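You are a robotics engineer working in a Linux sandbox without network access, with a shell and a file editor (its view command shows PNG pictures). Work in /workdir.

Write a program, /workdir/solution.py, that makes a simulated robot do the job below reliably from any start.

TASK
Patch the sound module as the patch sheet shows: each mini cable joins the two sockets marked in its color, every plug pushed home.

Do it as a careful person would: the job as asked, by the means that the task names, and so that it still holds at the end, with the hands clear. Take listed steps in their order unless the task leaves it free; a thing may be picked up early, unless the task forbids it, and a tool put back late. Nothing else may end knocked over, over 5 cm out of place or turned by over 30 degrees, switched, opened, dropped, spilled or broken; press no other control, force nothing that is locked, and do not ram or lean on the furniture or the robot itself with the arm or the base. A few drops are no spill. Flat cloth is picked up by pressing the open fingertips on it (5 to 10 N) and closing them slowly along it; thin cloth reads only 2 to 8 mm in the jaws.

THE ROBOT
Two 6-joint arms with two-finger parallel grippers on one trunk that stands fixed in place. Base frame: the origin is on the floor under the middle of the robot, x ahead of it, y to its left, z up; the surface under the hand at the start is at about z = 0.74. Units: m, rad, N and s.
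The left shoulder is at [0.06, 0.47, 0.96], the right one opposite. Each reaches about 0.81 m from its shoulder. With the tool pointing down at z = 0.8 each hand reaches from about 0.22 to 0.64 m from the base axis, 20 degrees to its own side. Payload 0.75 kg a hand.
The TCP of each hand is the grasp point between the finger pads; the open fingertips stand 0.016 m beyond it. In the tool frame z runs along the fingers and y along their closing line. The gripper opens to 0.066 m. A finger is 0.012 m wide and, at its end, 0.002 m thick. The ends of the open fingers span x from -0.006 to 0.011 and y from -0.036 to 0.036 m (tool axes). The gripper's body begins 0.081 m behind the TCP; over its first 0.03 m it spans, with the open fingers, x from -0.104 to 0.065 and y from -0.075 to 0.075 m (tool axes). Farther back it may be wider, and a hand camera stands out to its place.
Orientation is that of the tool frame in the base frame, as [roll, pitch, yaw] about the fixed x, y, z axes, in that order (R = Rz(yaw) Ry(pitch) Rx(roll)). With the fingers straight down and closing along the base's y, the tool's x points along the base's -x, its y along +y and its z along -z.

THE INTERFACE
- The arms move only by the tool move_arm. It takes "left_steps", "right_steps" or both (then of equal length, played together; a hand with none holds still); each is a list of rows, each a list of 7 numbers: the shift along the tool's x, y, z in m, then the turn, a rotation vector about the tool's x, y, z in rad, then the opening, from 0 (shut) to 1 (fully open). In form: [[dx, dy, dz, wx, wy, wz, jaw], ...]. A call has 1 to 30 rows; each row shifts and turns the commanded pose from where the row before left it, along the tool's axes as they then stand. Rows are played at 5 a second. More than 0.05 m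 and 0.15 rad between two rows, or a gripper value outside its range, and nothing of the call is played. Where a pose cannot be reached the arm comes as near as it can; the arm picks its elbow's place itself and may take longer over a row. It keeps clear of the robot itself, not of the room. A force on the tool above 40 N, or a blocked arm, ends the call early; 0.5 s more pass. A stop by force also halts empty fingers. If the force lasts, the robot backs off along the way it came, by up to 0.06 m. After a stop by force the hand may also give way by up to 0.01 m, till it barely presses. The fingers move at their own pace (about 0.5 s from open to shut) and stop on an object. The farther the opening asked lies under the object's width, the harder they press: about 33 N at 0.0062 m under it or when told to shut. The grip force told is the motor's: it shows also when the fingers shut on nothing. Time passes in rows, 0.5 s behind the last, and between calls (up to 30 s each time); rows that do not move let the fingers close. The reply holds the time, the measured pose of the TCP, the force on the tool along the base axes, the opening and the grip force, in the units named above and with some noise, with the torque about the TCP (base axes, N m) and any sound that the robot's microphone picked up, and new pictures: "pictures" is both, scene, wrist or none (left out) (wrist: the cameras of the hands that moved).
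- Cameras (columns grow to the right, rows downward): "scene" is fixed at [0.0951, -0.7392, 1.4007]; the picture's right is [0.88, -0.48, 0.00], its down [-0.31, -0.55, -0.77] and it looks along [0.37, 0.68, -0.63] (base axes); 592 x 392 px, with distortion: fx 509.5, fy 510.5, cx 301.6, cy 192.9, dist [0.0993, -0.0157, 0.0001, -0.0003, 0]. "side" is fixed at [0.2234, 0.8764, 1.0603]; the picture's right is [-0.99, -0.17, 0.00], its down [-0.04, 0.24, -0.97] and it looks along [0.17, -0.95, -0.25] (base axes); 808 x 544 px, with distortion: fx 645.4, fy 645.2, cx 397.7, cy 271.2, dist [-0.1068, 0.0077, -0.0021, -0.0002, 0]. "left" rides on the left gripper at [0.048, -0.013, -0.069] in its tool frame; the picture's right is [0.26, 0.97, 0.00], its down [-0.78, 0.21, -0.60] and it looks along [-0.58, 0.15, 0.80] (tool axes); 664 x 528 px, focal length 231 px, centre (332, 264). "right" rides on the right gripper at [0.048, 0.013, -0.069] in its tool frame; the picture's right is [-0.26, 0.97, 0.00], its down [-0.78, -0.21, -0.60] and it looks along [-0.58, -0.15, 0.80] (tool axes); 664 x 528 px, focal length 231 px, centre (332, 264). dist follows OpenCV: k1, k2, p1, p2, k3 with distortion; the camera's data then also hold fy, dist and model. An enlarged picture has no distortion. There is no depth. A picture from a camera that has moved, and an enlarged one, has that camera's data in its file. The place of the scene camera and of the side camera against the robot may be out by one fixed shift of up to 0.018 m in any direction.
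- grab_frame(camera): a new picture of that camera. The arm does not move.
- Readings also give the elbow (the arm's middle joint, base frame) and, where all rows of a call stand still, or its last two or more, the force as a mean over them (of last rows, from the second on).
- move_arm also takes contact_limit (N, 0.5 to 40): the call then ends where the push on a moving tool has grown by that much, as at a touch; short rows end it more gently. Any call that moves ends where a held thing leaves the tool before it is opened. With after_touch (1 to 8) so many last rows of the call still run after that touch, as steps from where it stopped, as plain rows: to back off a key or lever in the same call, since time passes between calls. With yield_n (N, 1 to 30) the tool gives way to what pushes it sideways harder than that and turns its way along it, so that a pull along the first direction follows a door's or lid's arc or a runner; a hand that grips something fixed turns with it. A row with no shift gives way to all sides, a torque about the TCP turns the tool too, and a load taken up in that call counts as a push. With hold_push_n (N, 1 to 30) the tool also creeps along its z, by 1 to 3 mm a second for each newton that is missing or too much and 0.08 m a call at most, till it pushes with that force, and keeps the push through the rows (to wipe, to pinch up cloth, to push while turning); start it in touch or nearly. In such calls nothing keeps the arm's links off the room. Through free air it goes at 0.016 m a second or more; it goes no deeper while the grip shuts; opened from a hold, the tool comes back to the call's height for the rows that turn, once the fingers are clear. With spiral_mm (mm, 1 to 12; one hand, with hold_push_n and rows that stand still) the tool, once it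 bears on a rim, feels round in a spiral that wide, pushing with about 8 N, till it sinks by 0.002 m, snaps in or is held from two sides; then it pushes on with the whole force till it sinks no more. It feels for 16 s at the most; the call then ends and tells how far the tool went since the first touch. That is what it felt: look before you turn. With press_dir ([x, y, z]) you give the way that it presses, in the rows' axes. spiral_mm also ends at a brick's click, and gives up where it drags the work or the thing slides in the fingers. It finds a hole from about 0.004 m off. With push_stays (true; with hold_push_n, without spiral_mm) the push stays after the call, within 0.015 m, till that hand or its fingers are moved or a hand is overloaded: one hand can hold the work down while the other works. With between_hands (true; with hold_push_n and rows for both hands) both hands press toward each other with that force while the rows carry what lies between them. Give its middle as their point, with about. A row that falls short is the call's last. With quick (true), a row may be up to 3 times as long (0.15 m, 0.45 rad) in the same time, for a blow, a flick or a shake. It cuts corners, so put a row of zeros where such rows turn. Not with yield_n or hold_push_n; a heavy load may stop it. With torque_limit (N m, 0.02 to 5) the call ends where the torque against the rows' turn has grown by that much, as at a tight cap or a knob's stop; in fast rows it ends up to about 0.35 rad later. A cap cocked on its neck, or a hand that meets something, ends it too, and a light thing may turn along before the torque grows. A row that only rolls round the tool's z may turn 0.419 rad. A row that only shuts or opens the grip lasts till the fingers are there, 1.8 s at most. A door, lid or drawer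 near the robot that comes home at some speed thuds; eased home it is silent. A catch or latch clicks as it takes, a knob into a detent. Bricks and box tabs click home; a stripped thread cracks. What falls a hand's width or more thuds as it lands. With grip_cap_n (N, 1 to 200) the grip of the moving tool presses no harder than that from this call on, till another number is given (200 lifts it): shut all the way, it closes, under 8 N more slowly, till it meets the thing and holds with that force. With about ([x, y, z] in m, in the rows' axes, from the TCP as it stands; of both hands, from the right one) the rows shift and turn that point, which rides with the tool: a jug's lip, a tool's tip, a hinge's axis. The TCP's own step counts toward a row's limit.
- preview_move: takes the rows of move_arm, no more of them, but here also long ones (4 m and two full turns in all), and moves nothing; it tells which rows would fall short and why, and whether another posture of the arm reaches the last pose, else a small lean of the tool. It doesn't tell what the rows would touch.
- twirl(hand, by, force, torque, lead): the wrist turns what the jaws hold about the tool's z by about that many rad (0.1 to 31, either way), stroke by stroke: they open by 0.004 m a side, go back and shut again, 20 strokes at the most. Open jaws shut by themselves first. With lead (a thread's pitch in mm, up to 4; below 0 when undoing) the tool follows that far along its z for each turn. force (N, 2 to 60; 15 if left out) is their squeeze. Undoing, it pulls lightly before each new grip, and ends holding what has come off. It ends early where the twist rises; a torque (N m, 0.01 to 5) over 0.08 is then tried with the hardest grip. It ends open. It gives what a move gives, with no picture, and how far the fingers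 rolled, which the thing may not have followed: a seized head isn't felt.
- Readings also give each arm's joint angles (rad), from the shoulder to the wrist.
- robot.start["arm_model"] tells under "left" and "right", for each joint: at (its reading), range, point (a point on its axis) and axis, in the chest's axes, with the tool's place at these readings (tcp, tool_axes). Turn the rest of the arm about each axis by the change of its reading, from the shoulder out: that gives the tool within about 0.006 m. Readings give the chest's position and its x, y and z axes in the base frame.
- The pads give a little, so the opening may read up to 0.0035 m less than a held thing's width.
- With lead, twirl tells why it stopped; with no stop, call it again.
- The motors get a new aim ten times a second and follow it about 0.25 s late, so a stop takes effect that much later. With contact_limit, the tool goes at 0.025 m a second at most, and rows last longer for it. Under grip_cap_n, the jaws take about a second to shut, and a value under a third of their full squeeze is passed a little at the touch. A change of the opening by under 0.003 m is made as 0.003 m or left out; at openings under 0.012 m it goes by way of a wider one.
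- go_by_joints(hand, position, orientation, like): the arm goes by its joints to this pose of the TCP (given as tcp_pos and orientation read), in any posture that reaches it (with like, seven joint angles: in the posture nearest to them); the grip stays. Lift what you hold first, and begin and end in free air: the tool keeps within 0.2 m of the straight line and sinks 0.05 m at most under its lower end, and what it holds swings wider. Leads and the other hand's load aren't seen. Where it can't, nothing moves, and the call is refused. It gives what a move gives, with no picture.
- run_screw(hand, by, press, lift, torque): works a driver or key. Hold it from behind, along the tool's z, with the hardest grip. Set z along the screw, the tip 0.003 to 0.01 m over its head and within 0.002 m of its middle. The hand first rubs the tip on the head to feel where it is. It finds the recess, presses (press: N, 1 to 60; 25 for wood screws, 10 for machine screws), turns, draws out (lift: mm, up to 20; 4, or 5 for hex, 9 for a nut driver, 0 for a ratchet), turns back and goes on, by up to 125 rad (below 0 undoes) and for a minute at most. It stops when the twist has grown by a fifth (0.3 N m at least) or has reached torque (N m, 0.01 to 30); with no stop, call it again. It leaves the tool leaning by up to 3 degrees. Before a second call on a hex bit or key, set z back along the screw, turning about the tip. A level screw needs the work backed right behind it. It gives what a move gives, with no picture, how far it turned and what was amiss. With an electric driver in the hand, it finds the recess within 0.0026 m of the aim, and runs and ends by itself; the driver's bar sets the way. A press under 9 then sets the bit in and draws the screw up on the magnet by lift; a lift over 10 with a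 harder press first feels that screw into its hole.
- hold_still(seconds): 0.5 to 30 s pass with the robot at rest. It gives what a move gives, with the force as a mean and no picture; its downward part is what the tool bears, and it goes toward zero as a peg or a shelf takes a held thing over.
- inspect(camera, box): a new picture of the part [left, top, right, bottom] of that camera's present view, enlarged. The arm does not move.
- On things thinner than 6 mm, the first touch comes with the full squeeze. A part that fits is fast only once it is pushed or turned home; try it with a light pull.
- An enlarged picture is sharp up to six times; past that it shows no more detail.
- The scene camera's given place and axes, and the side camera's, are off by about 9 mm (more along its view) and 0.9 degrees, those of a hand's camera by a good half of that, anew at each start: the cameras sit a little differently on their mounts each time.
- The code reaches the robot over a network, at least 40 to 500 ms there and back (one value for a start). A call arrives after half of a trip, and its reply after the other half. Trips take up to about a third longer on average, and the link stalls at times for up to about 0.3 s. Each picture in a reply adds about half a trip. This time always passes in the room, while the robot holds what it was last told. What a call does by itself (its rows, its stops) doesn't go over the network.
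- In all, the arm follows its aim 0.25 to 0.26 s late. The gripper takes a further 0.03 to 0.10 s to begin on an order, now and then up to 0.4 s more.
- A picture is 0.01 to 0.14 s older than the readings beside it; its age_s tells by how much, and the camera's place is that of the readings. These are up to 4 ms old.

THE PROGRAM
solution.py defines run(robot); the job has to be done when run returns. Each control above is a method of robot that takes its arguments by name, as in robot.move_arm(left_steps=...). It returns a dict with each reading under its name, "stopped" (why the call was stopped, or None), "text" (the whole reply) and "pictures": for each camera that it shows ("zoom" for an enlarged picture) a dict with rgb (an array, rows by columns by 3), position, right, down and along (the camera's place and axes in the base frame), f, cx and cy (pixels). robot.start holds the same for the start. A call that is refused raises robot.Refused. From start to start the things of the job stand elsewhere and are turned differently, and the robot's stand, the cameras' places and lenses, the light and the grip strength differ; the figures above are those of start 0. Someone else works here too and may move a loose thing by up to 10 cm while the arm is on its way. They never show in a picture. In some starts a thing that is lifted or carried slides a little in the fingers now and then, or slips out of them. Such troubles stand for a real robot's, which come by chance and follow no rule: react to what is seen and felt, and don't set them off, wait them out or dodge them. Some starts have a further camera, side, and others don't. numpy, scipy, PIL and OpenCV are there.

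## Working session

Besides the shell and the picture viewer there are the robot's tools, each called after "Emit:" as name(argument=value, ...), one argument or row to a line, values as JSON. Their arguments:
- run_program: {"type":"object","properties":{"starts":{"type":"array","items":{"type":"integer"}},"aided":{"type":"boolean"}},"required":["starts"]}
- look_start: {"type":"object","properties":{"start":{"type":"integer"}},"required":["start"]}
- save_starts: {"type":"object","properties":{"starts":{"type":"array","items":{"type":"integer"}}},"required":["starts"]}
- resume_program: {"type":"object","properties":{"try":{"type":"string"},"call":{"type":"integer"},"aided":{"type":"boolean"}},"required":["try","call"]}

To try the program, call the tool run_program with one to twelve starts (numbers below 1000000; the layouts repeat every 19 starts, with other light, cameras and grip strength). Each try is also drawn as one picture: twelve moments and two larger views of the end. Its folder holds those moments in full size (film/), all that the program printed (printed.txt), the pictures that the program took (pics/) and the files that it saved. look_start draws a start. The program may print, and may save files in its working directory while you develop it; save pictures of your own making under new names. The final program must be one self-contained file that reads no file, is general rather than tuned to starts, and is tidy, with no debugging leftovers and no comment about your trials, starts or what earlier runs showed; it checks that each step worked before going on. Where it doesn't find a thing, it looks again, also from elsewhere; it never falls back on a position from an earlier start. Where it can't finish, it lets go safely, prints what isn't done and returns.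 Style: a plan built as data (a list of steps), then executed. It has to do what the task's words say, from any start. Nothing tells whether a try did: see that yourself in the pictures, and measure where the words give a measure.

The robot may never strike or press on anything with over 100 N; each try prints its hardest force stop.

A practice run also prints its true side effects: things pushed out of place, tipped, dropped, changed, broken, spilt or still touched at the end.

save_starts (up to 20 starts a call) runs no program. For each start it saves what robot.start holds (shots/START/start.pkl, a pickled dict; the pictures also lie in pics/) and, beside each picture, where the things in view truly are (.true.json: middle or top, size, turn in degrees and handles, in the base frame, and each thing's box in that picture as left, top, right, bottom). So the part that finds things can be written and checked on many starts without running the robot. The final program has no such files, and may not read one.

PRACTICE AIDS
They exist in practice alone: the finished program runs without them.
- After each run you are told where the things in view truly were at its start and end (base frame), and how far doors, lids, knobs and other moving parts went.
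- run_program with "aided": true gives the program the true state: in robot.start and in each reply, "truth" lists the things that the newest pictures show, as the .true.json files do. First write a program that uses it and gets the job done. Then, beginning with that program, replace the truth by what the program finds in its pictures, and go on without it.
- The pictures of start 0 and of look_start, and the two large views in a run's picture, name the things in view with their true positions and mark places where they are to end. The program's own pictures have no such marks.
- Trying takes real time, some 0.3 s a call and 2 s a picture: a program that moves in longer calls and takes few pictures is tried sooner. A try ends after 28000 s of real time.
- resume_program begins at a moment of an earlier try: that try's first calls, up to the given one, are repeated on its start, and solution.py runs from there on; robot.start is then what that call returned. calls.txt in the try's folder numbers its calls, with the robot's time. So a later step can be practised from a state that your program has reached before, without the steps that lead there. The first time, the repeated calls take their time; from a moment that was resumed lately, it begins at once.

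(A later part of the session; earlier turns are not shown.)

View /workdir/v/scene0.png

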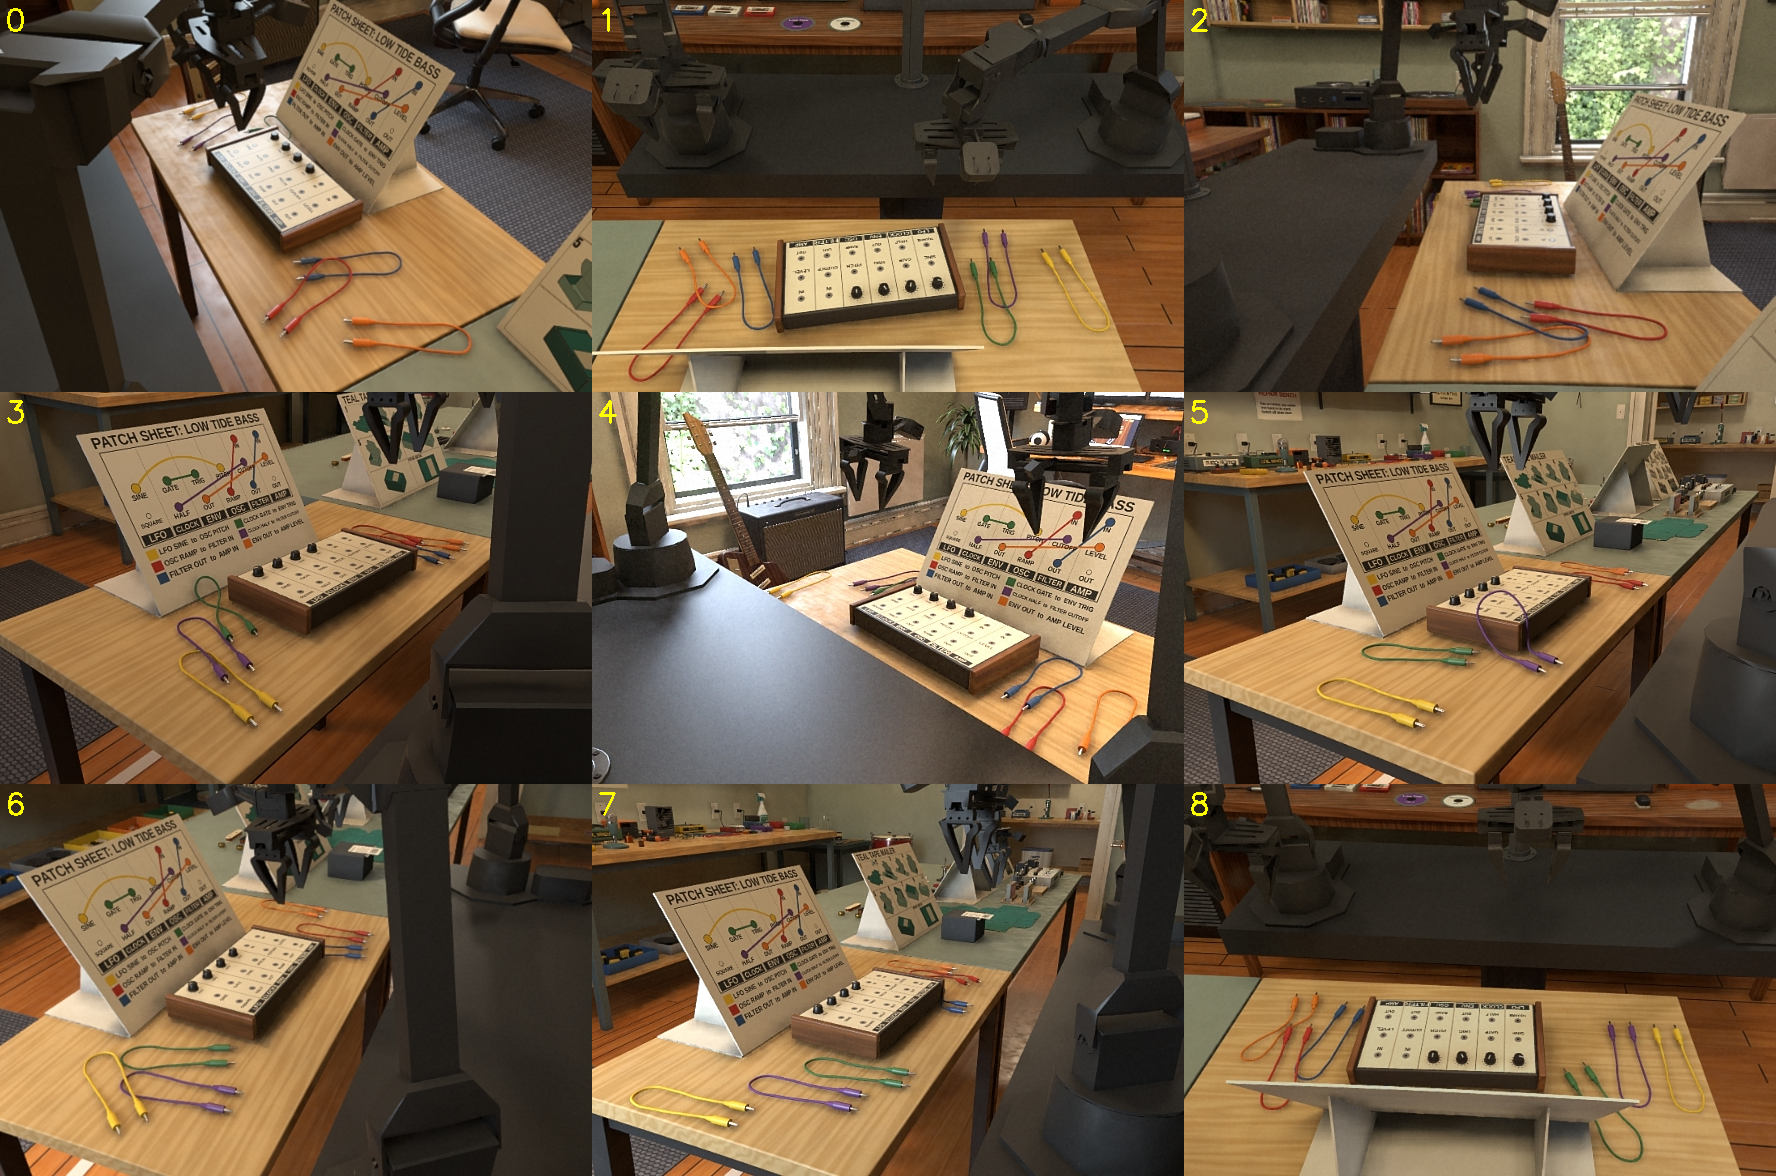

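View /workdir/v/scene1.png

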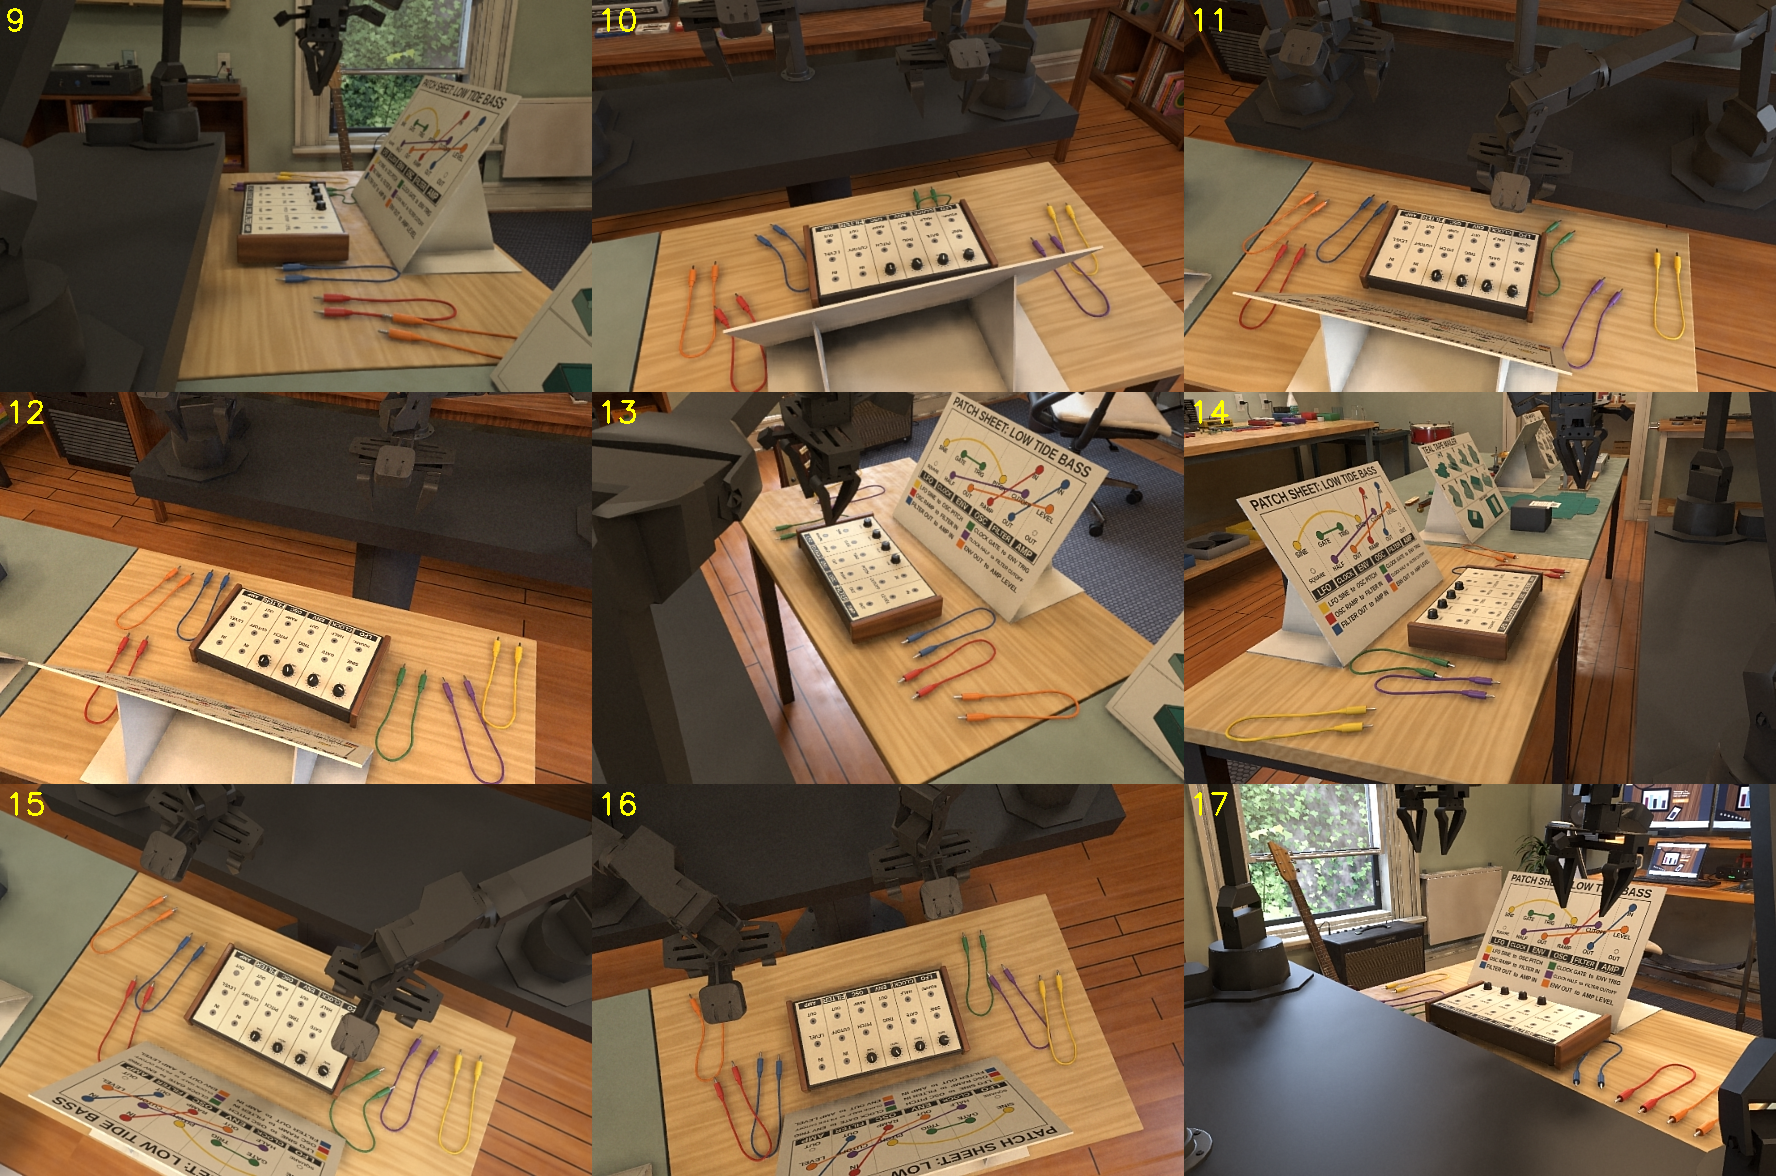

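View /workdir/v/side0.png

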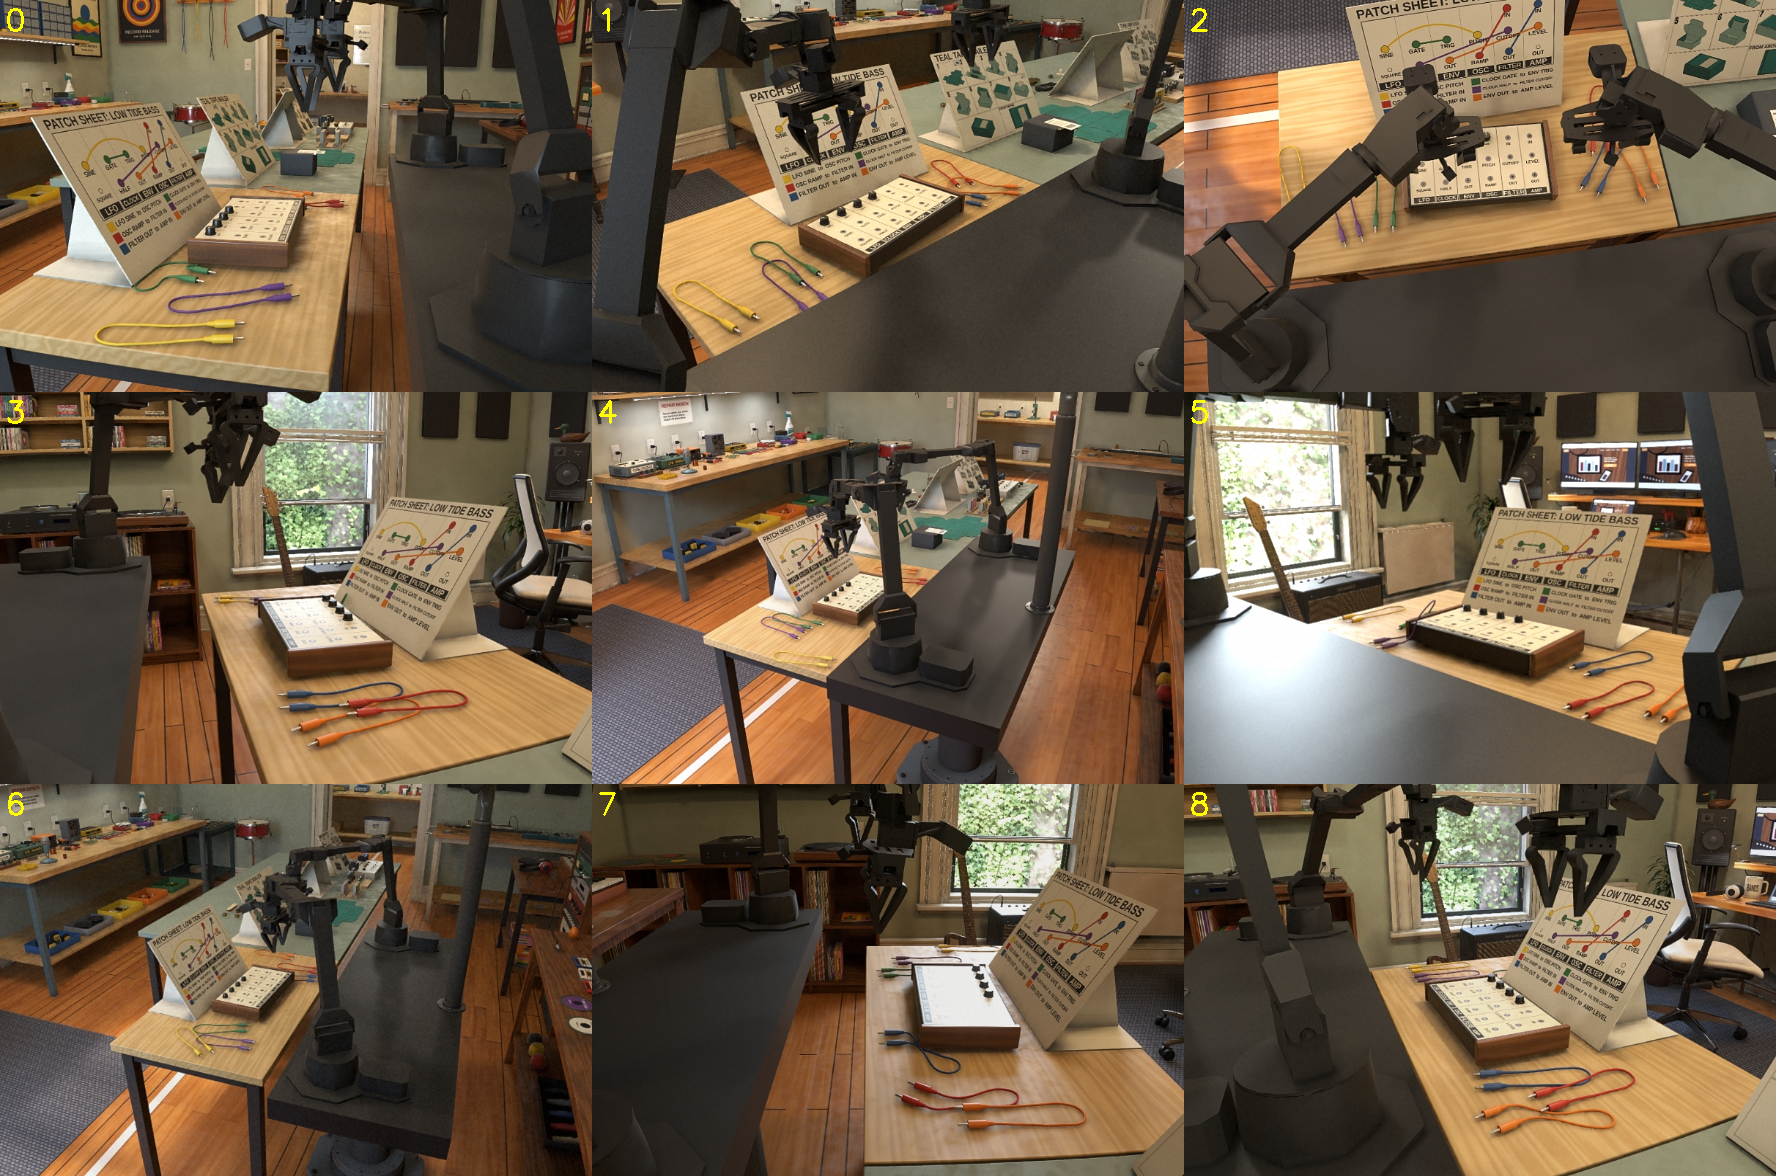

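```bash
cd /workdir; python3 -c "
import json,glob
for i in range(19):
    seen={}
    for f in glob.glob(f'shots/{i}/pics/*.true.json'):
        for t in json.load(open(f))['things']:
            seen[(t['name'],tuple(t['centre']))]=t
    print('==',i)
    print('; '.join(f\"{k[0].split()[0]} {t['centre']} {t.get('yaw')} {t.get('tilt')}\" for k,t in sorted(seen.items()) if 'plug' in k[0]))
    print('  tops',[(k[0].split()[0],t['top_z']) for k,t in sorted(seen.items()) if 'cable' in k[0] and t['top_z']>0.746])
    for k,t in sorted(seen.items()):
        if 'mini' not in k[0]: print(t)
"
```

```text
== 0
blue [0.393, -0.236, 0.745] -110.0 90; blue [0.406, -0.2, 0.745] -110.0 90; green [0.494, 0.192, 0.745] -100.0 90; green [0.501, 0.23, 0.745] -100.0 90; purple [0.345, 0.263, 0.745] -64.0 90; purple [0.361, 0.229, 0.745] -64.0 90; red [0.305, -0.271, 0.745] -70.0 90; red [0.318, -0.306, 0.745] -70.0 90; yellow [0.394, 0.391, 0.745] -76.0 90; yellow [0.403, 0.354, 0.745] -76.0 90
  tops [('red', 0.755)]
== 1
blue [0.317, -0.317, 0.745] -68.0 90; blue [0.331, -0.352, 0.745] -68.0 90; green [0.347, 0.141, 0.746] -87.0 90; green [0.35, 0.103, 0.745] -86.0 90; purple [0.27, 0.137, 0.745] -92.0 90; purple [0.272, 0.175, 0.745] -92.0 90; red [0.406, -0.401, 0.745] -115.0 90; red [0.422, -0.367, 0.745] -115.0 90; yellow [0.315, 0.285, 0.745] -77.0 90; yellow [0.324, 0.248, 0.745] -77.0 90
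  tops [('orange', 0.754)]
== 2
blue [0.32, -0.221, 0.745] -125.0 90; blue [0.338, -0.189, 0.745] -129.0 90; green [0.306, 0.235, 0.745] -98.0 90; green [0.311, 0.273, 0.745] -98.0 90; purple [0.287, 0.347, 0.745] -79.0 90; purple [0.295, 0.31, 0.745] -79.0 90; red [0.409, -0.259, 0.746] -100.0 88; red [0.418, -0.223, 0.745] -103.0 90; yellow [0.351, 0.452, 0.745] -79.0 90; yellow [0.358, 0.415, 0.745] -79.0 90
  tops [('blue', 0.749), ('red', 0.747)]
== 3
blue [0.384, -0.208, 0.745] -101.0 90; blue [0.391, -0.171, 0.745] -101.0 90; green [0.494, 0.246, 0.745] -116.0 90; green [0.511, 0.282, 0.745] -116.0 90; purple [0.439, 0.317, 0.745] -110.0 90; purple [0.446, 0.357, 0.746] -111.0 88; red [0.464, -0.222, 0.746] -94.0 88; red [0.465, -0.248, 0.746] -98.0 89; yellow [0.357, 0.361, 0.745] -100.0 90; yellow [0.364, 0.398, 0.745] -100.0 90
  tops [('green', 0.781)]
== 4
blue [0.362, -0.15, 0.745] -89.0 90; blue [0.363, -0.188, 0.745] -89.0 90; green [0.44, 0.246, 0.745] -89.0 90; green [0.457, 0.284, 0.746] -86.0 88; purple [0.457, 0.353, 0.745] -101.0 90; purple [0.46, 0.311, 0.745] -104.0 90; red [0.265, -0.205, 0.745] -77.0 90; red [0.273, -0.242, 0.745] -77.0 90; yellow [0.286, 0.449, 0.745] -77.0 90; yellow [0.294, 0.412, 0.745] -77.0 90
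  tops []
== 5
blue [0.496, -0.136, 0.745] -108.0 90; blue [0.508, -0.1, 0.745] -108.0 90; green [0.466, 0.331, 0.745] -72.0 90; green [0.478, 0.295, 0.745] -72.0 90; purple [0.355, 0.252, 0.745] -104.0 90; purple [0.364, 0.289, 0.745] -104.0 90; red [0.356, -0.209, 0.745] -102.0 90; red [0.364, -0.174, 0.745] -106.0 90; yellow [0.425, 0.455, 0.745] -90.0 90; yellow [0.425, 0.493, 0.745] -90.0 90
  tops [('purple', 0.826)]
== 6
blue [0.308, -0.192, 0.745] -78.0 90; blue [0.316, -0.23, 0.745] -78.0 90; green [0.409, 0.226, 0.745] -69.0 90; green [0.423, 0.191, 0.745] -69.0 90; purple [0.365, 0.313, 0.745] -84.0 90; purple [0.367, 0.275, 0.745] -84.0 90; red [0.322, -0.305, 0.745] -92.0 90; red [0.323, -0.267, 0.745] -92.0 90; yellow [0.462, 0.354, 0.746] -124.0 89; yellow [0.483, 0.386, 0.745] -124.0 90
  tops []
== 7
blue [0.359, -0.003, 0.745] -87.0 90; blue [0.361, -0.041, 0.745] -87.0 90; green [0.361, 0.32, 0.745] -83.0 90; green [0.366, 0.282, 0.745] -83.0 90; purple [0.403, 0.409, 0.745] -85.0 90; purple [0.406, 0.371, 0.745] -85.0 90; red [0.377, -0.207, 0.745] -124.0 90; red [0.399, -0.175, 0.745] -124.0 90; yellow [0.533, 0.506, 0.745] -86.0 90; yellow [0.535, 0.468, 0.745] -86.0 90
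  tops []
== 8
blue [0.304, -0.335, 0.745] -103.0 90; blue [0.312, -0.298, 0.745] -103.0 90; green [0.426, 0.134, 0.745] -65.0 90; green [0.442, 0.1, 0.745] -65.0 90; purple [0.322, 0.222, 0.745] -89.0 90; purple [0.323, 0.184, 0.745] -89.0 90; red [0.367, -0.377, 0.746] -86.0 89; red [0.369, -0.413, 0.745] -83.0 90; yellow [0.325, 0.303, 0.745] -88.0 90; yellow [0.326, 0.266, 0.745] -88.0 90
  tops []
== 9
blue [0.305, -0.118, 0.745] -91.0 90; blue [0.305, -0.08, 0.745] -90.0 90; green [0.415, 0.303, 0.745] -98.0 90; green [0.42, 0.341, 0.745] -98.0 90; purple [0.218, 0.358, 0.745] -99.0 90; purple [0.224, 0.395, 0.745] -99.0 90; red [0.35, -0.217, 0.745] -96.0 90; red [0.354, -0.18, 0.745] -96.0 90; yellow [0.324, 0.449, 0.745] -104.0 90; yellow [0.333, 0.486, 0.745] -104.0 90
  tops []
== 10
blue [0.276, -0.103, 0.745] -54.0 90; blue [0.298, -0.134, 0.745] -54.0 90; green [0.253, 0.193, 0.745] -96.0 90; green [0.257, 0.231, 0.745] -96.0 90; purple [0.453, 0.411, 0.746] -87.0 89; purple [0.455, 0.372, 0.745] -87.0 90; red [0.438, -0.174, 0.745] -64.0 90; red [0.454, -0.208, 0.745] -64.0 90; yellow [0.373, 0.445, 0.745] -103.0 90; yellow [0.382, 0.482, 0.745] -103.0 90
  tops [('green', 0.834)]
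== 11
blue [0.253, -0.25, 0.745] -106.0 90; blue [0.263, -0.214, 0.745] -106.0 90; green [0.219, 0.157, 0.745] -124.0 90; green [0.24, 0.189, 0.745] -124.0 90; purple [0.339, 0.26, 0.745] -118.0 90; purple [0.357, 0.293, 0.745] -118.0 90; red [0.412, -0.321, 0.745] -88.0 90; red [0.413, -0.359, 0.745] -88.0 90; yellow [0.247, 0.404, 0.745] -89.0 90; yellow [0.248, 0.366, 0.745] -89.0 90
  tops []
== 12
blue [0.351, -0.295, 0.745] -87.0 90; blue [0.353, -0.333, 0.745] -87.0 90; green [0.468, 0.105, 0.745] -94.0 90; green [0.471, 0.143, 0.745] -94.0 90; purple [0.458, 0.22, 0.745] -65.0 90; purple [0.474, 0.185, 0.745] -65.0 90; red [0.555, -0.373, 0.745] -83.0 90; red [0.559, -0.411, 0.745] -83.0 90; yellow [0.354, 0.26, 0.745] -93.0 90; yellow [0.356, 0.298, 0.745] -93.0 90
  tops []
== 13
blue [0.461, -0.142, 0.745] -87.0 90; blue [0.463, -0.18, 0.745] -87.0 90; green [0.374, 0.262, 0.745] -95.0 90; green [0.377, 0.3, 0.745] -94.0 90; purple [0.505, 0.366, 0.745] -85.0 90; purple [0.509, 0.328, 0.745] -85.0 90; red [0.413, -0.213, 0.745] -85.0 90; red [0.416, -0.251, 0.745] -85.0 90; yellow [0.498, 0.443, 0.745] -72.0 90; yellow [0.51, 0.407, 0.745] -72.0 90
  tops []
== 14
blue [0.458, -0.303, 0.745] -94.0 90; blue [0.461, -0.265, 0.745] -94.0 90; green [0.48, 0.141, 0.745] -102.0 90; green [0.488, 0.178, 0.745] -102.0 90; purple [0.395, 0.212, 0.745] -87.0 90; purple [0.397, 0.174, 0.745] -87.0 90; red [0.367, -0.35, 0.745] -96.0 90; red [0.371, -0.312, 0.745] -96.0 90; yellow [0.531, 0.331, 0.745] -68.0 90; yellow [0.545, 0.296, 0.745] -68.0 90
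  tops []
== 15
blue [0.315, -0.199, 0.745] -99.0 90; blue [0.321, -0.162, 0.745] -99.0 90; green [0.398, 0.26, 0.745] -127.0 90; green [0.421, 0.29, 0.745] -127.0 90; purple [0.311, 0.312, 0.745] -100.0 90; purple [0.318, 0.349, 0.745] -100.0 90; red [0.442, -0.207, 0.746] -82.0 89; red [0.446, -0.245, 0.745] -82.0 90; yellow [0.301, 0.432, 0.745] -82.0 90; yellow [0.306, 0.395, 0.745] -82.0 90
  tops []
== 16
blue [0.472, -0.242, 0.745] -103.0 90; blue [0.486, -0.208, 0.745] -101.0 90; green [0.33, 0.222, 0.745] -97.0 90; green [0.334, 0.259, 0.745] -97.0 90; purple [0.42, 0.287, 0.745] -75.0 90; purple [0.426, 0.253, 0.745] -74.0 90; red [0.475, -0.288, 0.745] -80.0 90; red [0.496, -0.324, 0.745] -79.0 90; yellow [0.46, 0.383, 0.746] -103.0 90; yellow [0.462, 0.345, 0.746] -101.0 89
  tops [('red', 0.747)]
== 17
blue [0.335, -0.1, 0.745] -55.0 90; blue [0.357, -0.131, 0.745] -55.0 90; green [0.289, 0.341, 0.745] -89.0 90; green [0.29, 0.303, 0.745] -89.0 90; purple [0.282, 0.378, 0.745] -98.0 90; purple [0.287, 0.416, 0.745] -98.0 90; red [0.344, -0.218, 0.745] -90.0 90; red [0.344, -0.18, 0.745] -90.0 90; yellow [0.378, 0.451, 0.745] -89.0 90; yellow [0.378, 0.489, 0.745] -89.0 90
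  tops []
== 18
blue [0.423, -0.252, 0.745] -57.0 90; blue [0.443, -0.283, 0.745] -57.0 90; green [0.519, 0.165, 0.745] -99.0 90; green [0.525, 0.203, 0.745] -99.0 90; purple [0.451, 0.26, 0.746] -86.0 88; purple [0.453, 0.222, 0.745] -85.0 90; red [0.514, -0.335, 0.745] -74.0 90; red [0.524, -0.371, 0.745] -74.0 90; yellow [0.355, 0.238, 0.745] -62.0 90; yellow [0.373, 0.204, 0.745] -62.0 90
  tops [('green', 0.752)]
```

Emit:
look_start(
  start=10,
)

```text
time: 0.0
left_tcp_pos: [0.365, 0.2048, 1.0238]
left_orientation: [3.133, -0.009, 3.14]
left_wrist_force: [0.0, 0.5, 0.5]
left_moment: [-0.02, 0.0, 0.01]
left_opening: 0.066
left_finger_force: 0.0
left_joint angles: [0.716, 0.164, 0.0, 1.484, 0.0, 1.508, 0.714]
left_elbow: [0.1408, 0.3989, 1.246]
right_tcp_pos: [0.2791, -0.0782, 1.0835]
right_orientation: [-3.131, -0.006, -3.14]
right_wrist_force: [0.1, -0.2, 0.0]
right_moment: [0.02, 0.02, 0.02]
right_opening: 0.066
right_finger_force: 0.1
right_joint angles: [1.061, 0.346, 0.0, 1.019, 0.0, 1.789, 1.058]
right_elbow: [0.1371, -0.3319, 1.2218]
chest position: [-0.0, 0.0, 0.96]
chest axes: [[1.0, 0.0, 0.0], [0.0, 1.0, 0.0], [0.0, 0.0, 1.0]]
pictures: runs/002_start10/pics/000_scene.png, runs/002_start10/pics/000_right.png, runs/002_start10/pics/000_left.png, runs/002_start10/pics/000_side.png
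```

```bash
cd /workdir; python3 -c "
import cv2,numpy as np
a=[cv2.imread(f'shots/10/pics/000_{c}.png') for c in ['left','right','side','scene']]
a=[cv2.resize(x,(900,int(900*x.shape[0]/x.shape[1])),interpolation=cv2.INTER_CUBIC) for x in a]
h=min(a[2].shape[0],a[3].shape[0])
cv2.imwrite('v/a.png',np.vstack([np.hstack(a[:2]),np.hstack([a[2][:h],a[3][:h]])]))
"; ls runs runs/*; ls -la pics
```

```text
runs:
002_start10

runs/002_start10:
pics
total 8
drwxr-xr-x 2 agent agent 4096 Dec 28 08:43 .
drwxr-xr-x 7 agent agent 4096 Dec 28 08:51 ..
```

View /workdir/v/a.png

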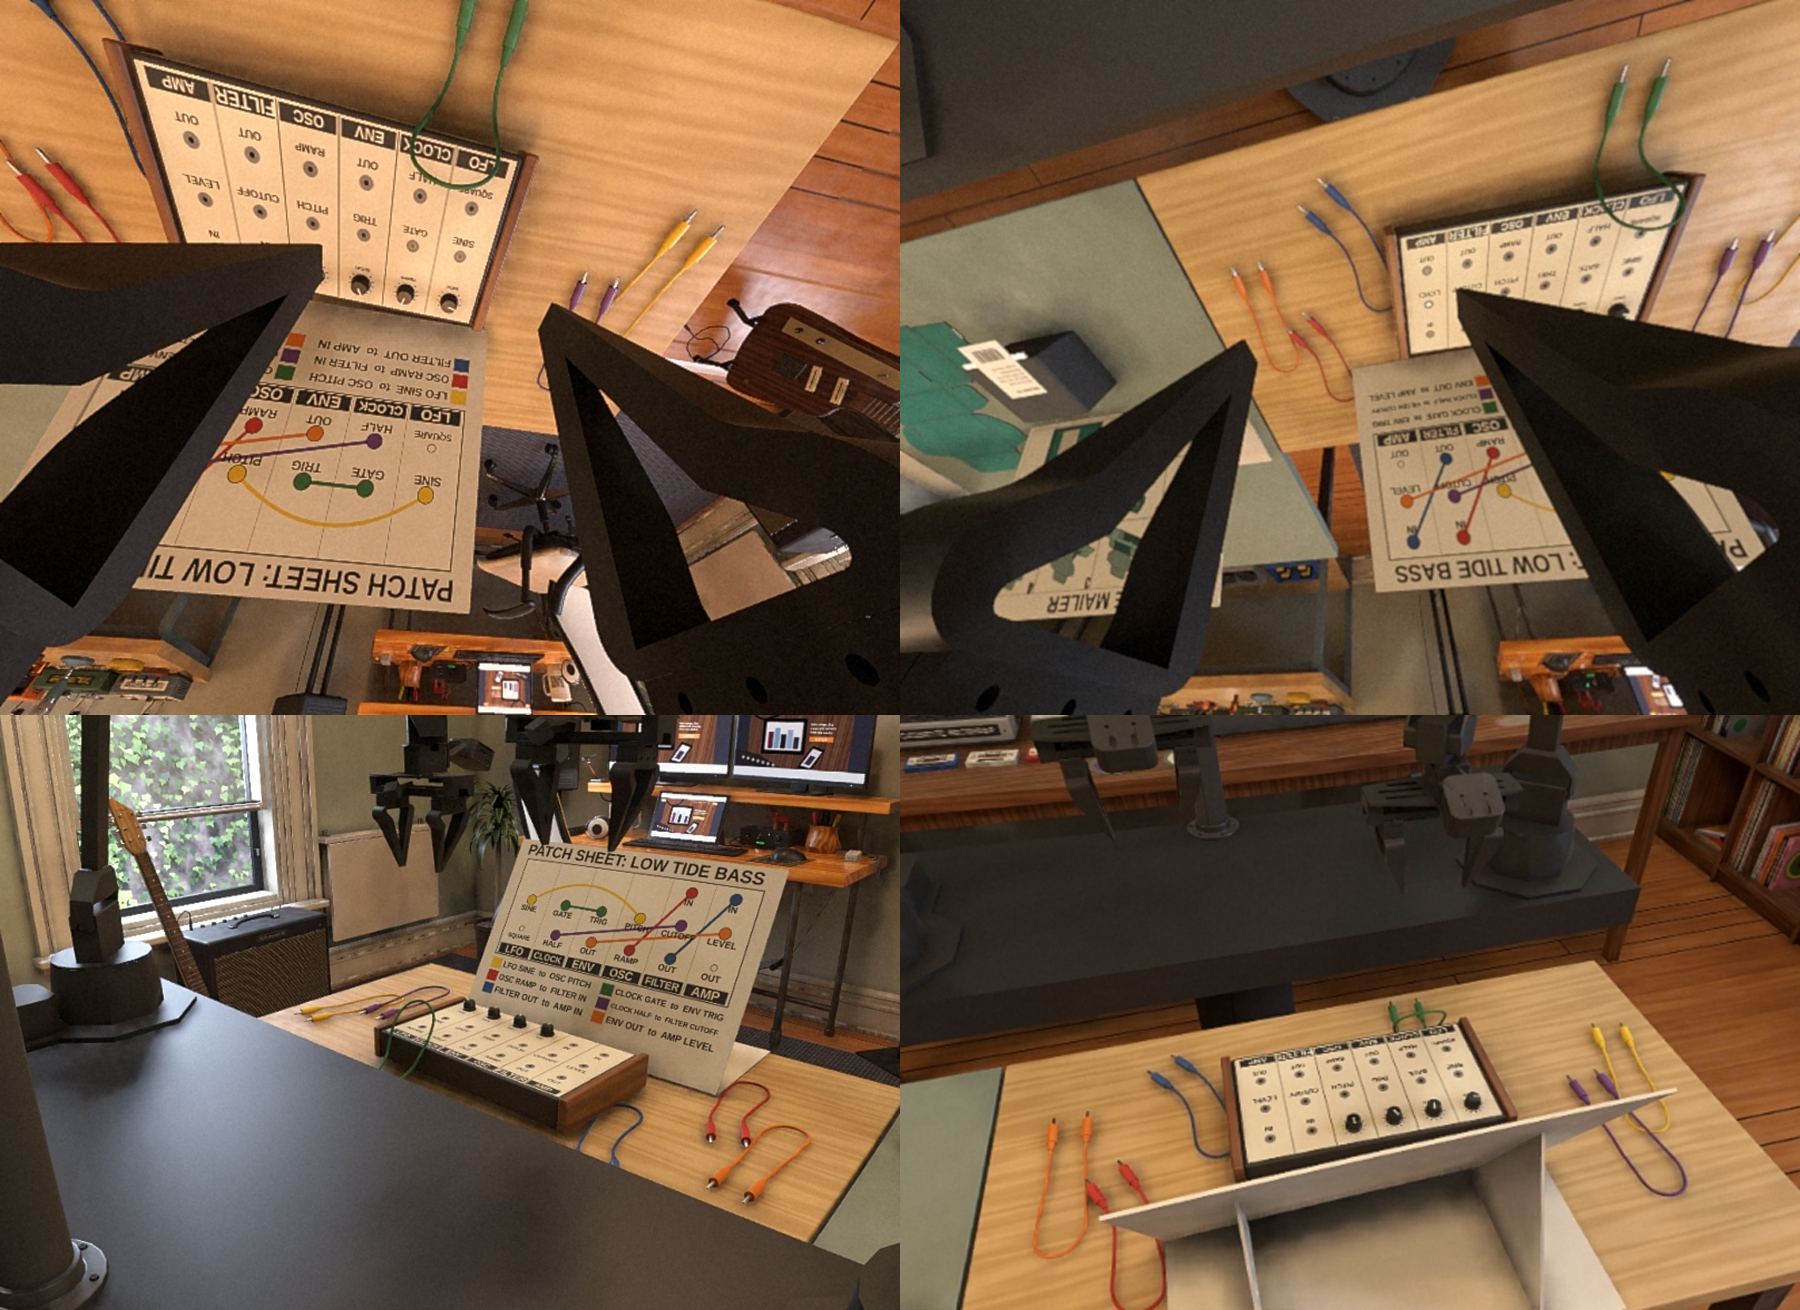

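```bash
cd /workdir; cat > solution.py <<'E'
import numpy as np, time, os, pickle
from scipy.spatial.transform import Rotation as Rot
def run(robot):
    print(os.getcwd(), os.listdir('.'), os.cpu_count())
    print([a for a in dir(robot) if not a.startswith('_')])
    def show(r):
        print(r['time'], r['left_tcp_pos'], r['left_orientation'], r['left_wrist_force'], r['left_opening'], r['stopped'])
    t=time.time()
    r=robot.move_arm(left_steps=[[0,0,0,0,0,0,1]]); print(r['text']); print(r.keys())
    for i in range(3):
        r=robot.move_arm(left_steps=[[0,0,0,0,0,0,1]]); show(r)
    print('wall',time.time()-t)
    for d in ([0.0,0.01,0],[0,-0.01,0],[0.01,0,0],[-0.01,0,0],[0,0,0.01],[0,0,-0.01]):
        r=robot.move_arm(left_steps=[d+[0,0,0,1]]*5); show(r)
        r=robot.hold_still(seconds=0.5); show(r)
    print('wall',time.time()-t)
    for i in range(8):
        r=robot.move_arm(left_steps=[[0,0.001,0,0,0,0,1]]); show(r)
    for i in range(8):
        r=robot.move_arm(left_steps=[[0,-0.001,0,0,0,0,1]]); show(r)
    for i in range(8):
        r=robot.move_arm(left_steps=[[0,0,0.001,0,0,0,1]]); show(r)
    for i in range(8):
        r=robot.move_arm(left_steps=[[0,0,-0.001,0,0,0,1]]); show(r)
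    print('wall',time.time()-t)
    r=robot.inspect(camera='left',box=[380,130,490,220]); print(r['text']); print({k:(v if k!='rgb' else v.shape) for k,v in r['pictures']['zoom'].items()})
    print('wall',time.time()-t)
    r=robot.inspect(camera='left',box=[100,50,400,300]); print({k:(v if k!='rgb' else v.shape) for k,v in r['pictures']['zoom'].items()})
    r=robot.inspect(camera='side',box=[260,420,360,500]); print({k:(v if k!='rgb' else v.shape) for k,v in r['pictures']['zoom'].items()})
    r=robot.inspect(camera='side',box=[310,0,520,170])
    r=robot.inspect(camera='side',box=[240,250,440,400])
    r=robot.inspect(camera='scene',box=[270,0,470,220]); print({k:(v if k!='rgb' else v.shape) for k,v in r['pictures']['zoom'].items()})
    print('wall',time.time()-t)
    r=robot.grab_frame(camera='left'); print(r['text'])
    print('wall',time.time()-t)
    r=robot.preview_move(left_steps=[[0,-0.6,0.2,0,0,0,1]]); print(r)
    open('test.txt','w').write('x')
E
```

```text
(no output)
```

Emit:
run_program(
  starts=[0],
)

```text
start 0: the program ran to its end; ended at 48 s after 56 calls; force stops 0; side effects: none; picture: runs/003_start0/film.png
truly, at the start (base frame, m): yellow mini cable middle [0.493, 0.395, 0.742]; yellow mini plug middle [0.394, 0.391, 0.745], turned -76.0 degrees; yellow mini plug middle [0.403, 0.354, 0.745], turned -76.0 degrees; green mini cable middle [0.554, 0.212, 0.742]; green mini plug middle [0.501, 0.23, 0.745], turned -100.0 degrees; green mini plug middle [0.494, 0.192, 0.745], turned -100.0 degrees; red mini cable middle [0.402, -0.258, 0.747]; red mini plug middle [0.305, -0.271, 0.745], turned -70.0 degrees; red mini plug middle [0.318, -0.306, 0.745], turned -70.0 degrees; purple mini cable middle [0.44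, 0.289, 0.742]; purple mini plug middle [0.345, 0.263, 0.745], turned -64.0 degrees; purple mini plug middle [0.361, 0.229, 0.745], turned -64.0 degrees; blue mini cable middle [0.491, -0.252, 0.742]; blue mini plug middle [0.406, -0.2, 0.745], turned -110.0 degrees; blue mini plug middle [0.393, -0.236, 0.745], turned -110.0 degrees; orange mini cable middle [0.488, -0.416, 0.742]
truly, at the end (base frame, m): yellow mini cable middle [0.493, 0.395, 0.742]; yellow mini plug middle [0.394, 0.391, 0.745], turned -76.0 degrees; yellow mini plug middle [0.403, 0.354, 0.745], turned -76.0 degrees; green mini cable middle [0.554, 0.212, 0.742]; green mini plug middle [0.501, 0.23, 0.745], turned -100.0 degrees; green mini plug middle [0.494, 0.192, 0.745], turned -100.0 degrees; red mini cable middle [0.402, -0.258, 0.747]; red mini plug middle [0.305, -0.271, 0.745], turned -70.0 degrees; red mini plug middle [0.318, -0.306, 0.745], turned -70.0 degrees; purple mini cable middle [0.44, 0.289, 0.742]; purple mini plug middle [0.345, 0.263, 0.745], turned -64.0 degrees; purple mini plug middle [0.361, 0.229, 0.745], turned -64.0 degrees; blue mini cable middle [0.491, -0.252, 0.742]; blue mini plug middle [0.406, -0.2, 0.745], turned -110.0 degrees; blue mini plug middle [0.393, -0.236, 0.745], turned -110.0 degrees; orange mini cable middle [0.488, -0.416, 0.742]
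1, -0.3, 0.3] 0.0661 None
37.1 [0.3368, 0.1107, 1.023] [3.131, -0.007, 3.14] [0.6, 0.0, 1.4] 0.0661 None
37.9 [0.3371, 0.1105, 1.0217] [3.135, -0.005, 3.14] [1.4, -1.7, 2.3] 0.0661 None
38.7 [0.3369, 0.1107, 1.0204] [3.133, -0.007, 3.14] [2.1, -2.2, 2.1] 0.0661 None
39.5 [0.337, 0.1107, 1.0195] [3.131, -0.007, 3.14] [1.5, -2.8, 2.4] 0.0661 None
40.4 [0.337, 0.1107, 1.0193] [3.133, -0.007, 3.14] [1.3, -0.1, 0.8] 0.0661 None
41.2 [0.337, 0.1108, 1.0192] [3.131, -0.007, 3.14] [0.3, 0.4, 1.6] 0.0661 None
42.0 [0.3369, 0.1108, 1.0192] [3.131, -0.007, 3.14] [-1.2, 1.6, -0.8] 0.0661 None
42.9 [0.3365, 0.111, 1.0193] [3.129, -0.009, 3.14] [-1.4, 2.8, -2.5] 0.0661 None
43.7 [0.3363, 0.1113, 1.0204] [3.128, -0.01, 3.14] [-3.6, 3.8, -2.8] 0.0661 None
44.5 [0.3363, 0.1113, 1.0215] [3.128, -0.01, 3.14] [-2.4, 4.7, -2.7] 0.0661 None
45.4 [0.3362, 0.1112, 1.0223] [3.128, -0.01, 3.14] [-3.7, 4.7, -4.0] 0.0661 None
46.2 [0.3361, 0.1114, 1.0232] [3.128, -0.01, 3.14] [-2.7, 4.3, -3.0] 0.0661 None
wall 87.16578078269958
5.87 times; it has an f, cx and cy of its own
{'position': array([0.2895, 0.0989, 1.0928]), 'right': array([-0.2545,  0.967 ,  0.0179]), 'down': array([0.7814, 0.1946, 0.593 ]), 'along': array([ 0.5699,  0.1648, -0.805 ]), 'f': 1354.1, 'cx': -272.3, 'cy': 786.1, 'age_s': 0.031, 'rgb': (528, 664, 3)}
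wall 88.21352958679199
{'position': array([0.2895, 0.0989, 1.0929]), 'right': array([-0.2545,  0.967 ,  0.0177]), 'down': array([0.7813, 0.1947, 0.593 ]), 'along': array([ 0.57  ,  0.1647, -0.805 ]), 'f': 487.5, 'cx': 505.2, 'cy': 452.0, 'age_s': 0.034, 'rgb': (528, 664, 3)}
{'position': array([0.2234, 0.8764, 1.0603]), 'right': array([-0.9854, -0.1704,  0.    ]), 'down': array([-0.042 ,  0.2426, -0.9692]), 'along': array([ 0.1652, -0.955 , -0.2462]), 'f': 4194.9, 'cx': 983.8, 'cy': -975.0, 'age_s': 0.068, 'rgb': (545, 808, 3)}
{'position': array([ 0.0951, -0.7392,  1.4007]), 'right': array([ 0.8756, -0.4831,  0.    ]), 'down': array([-0.3057, -0.5541, -0.7743]), 'along': array([ 0.374 ,  0.6779, -0.6329]), 'f': 922.0, 'cx': 173.6, 'cy': 343.6, 'age_s': 0.093, 'rgb': (393, 592, 3)}
wall 96.62624025344849
taken
wall 97.70300936698914
{'stopped': None, 'text': 'left hand would fall short: row 1 (row 1: the arm is stretched; short by 0.496 m and 0.0 rad; no clear posture reaches the last pose from here)', 'left hand would fall short': 'row 1 (row 1: the arm is stretched; short by 0.496 m and 0.0 rad; no clear posture reaches the last pose from here)', 'pictures': {}}
```

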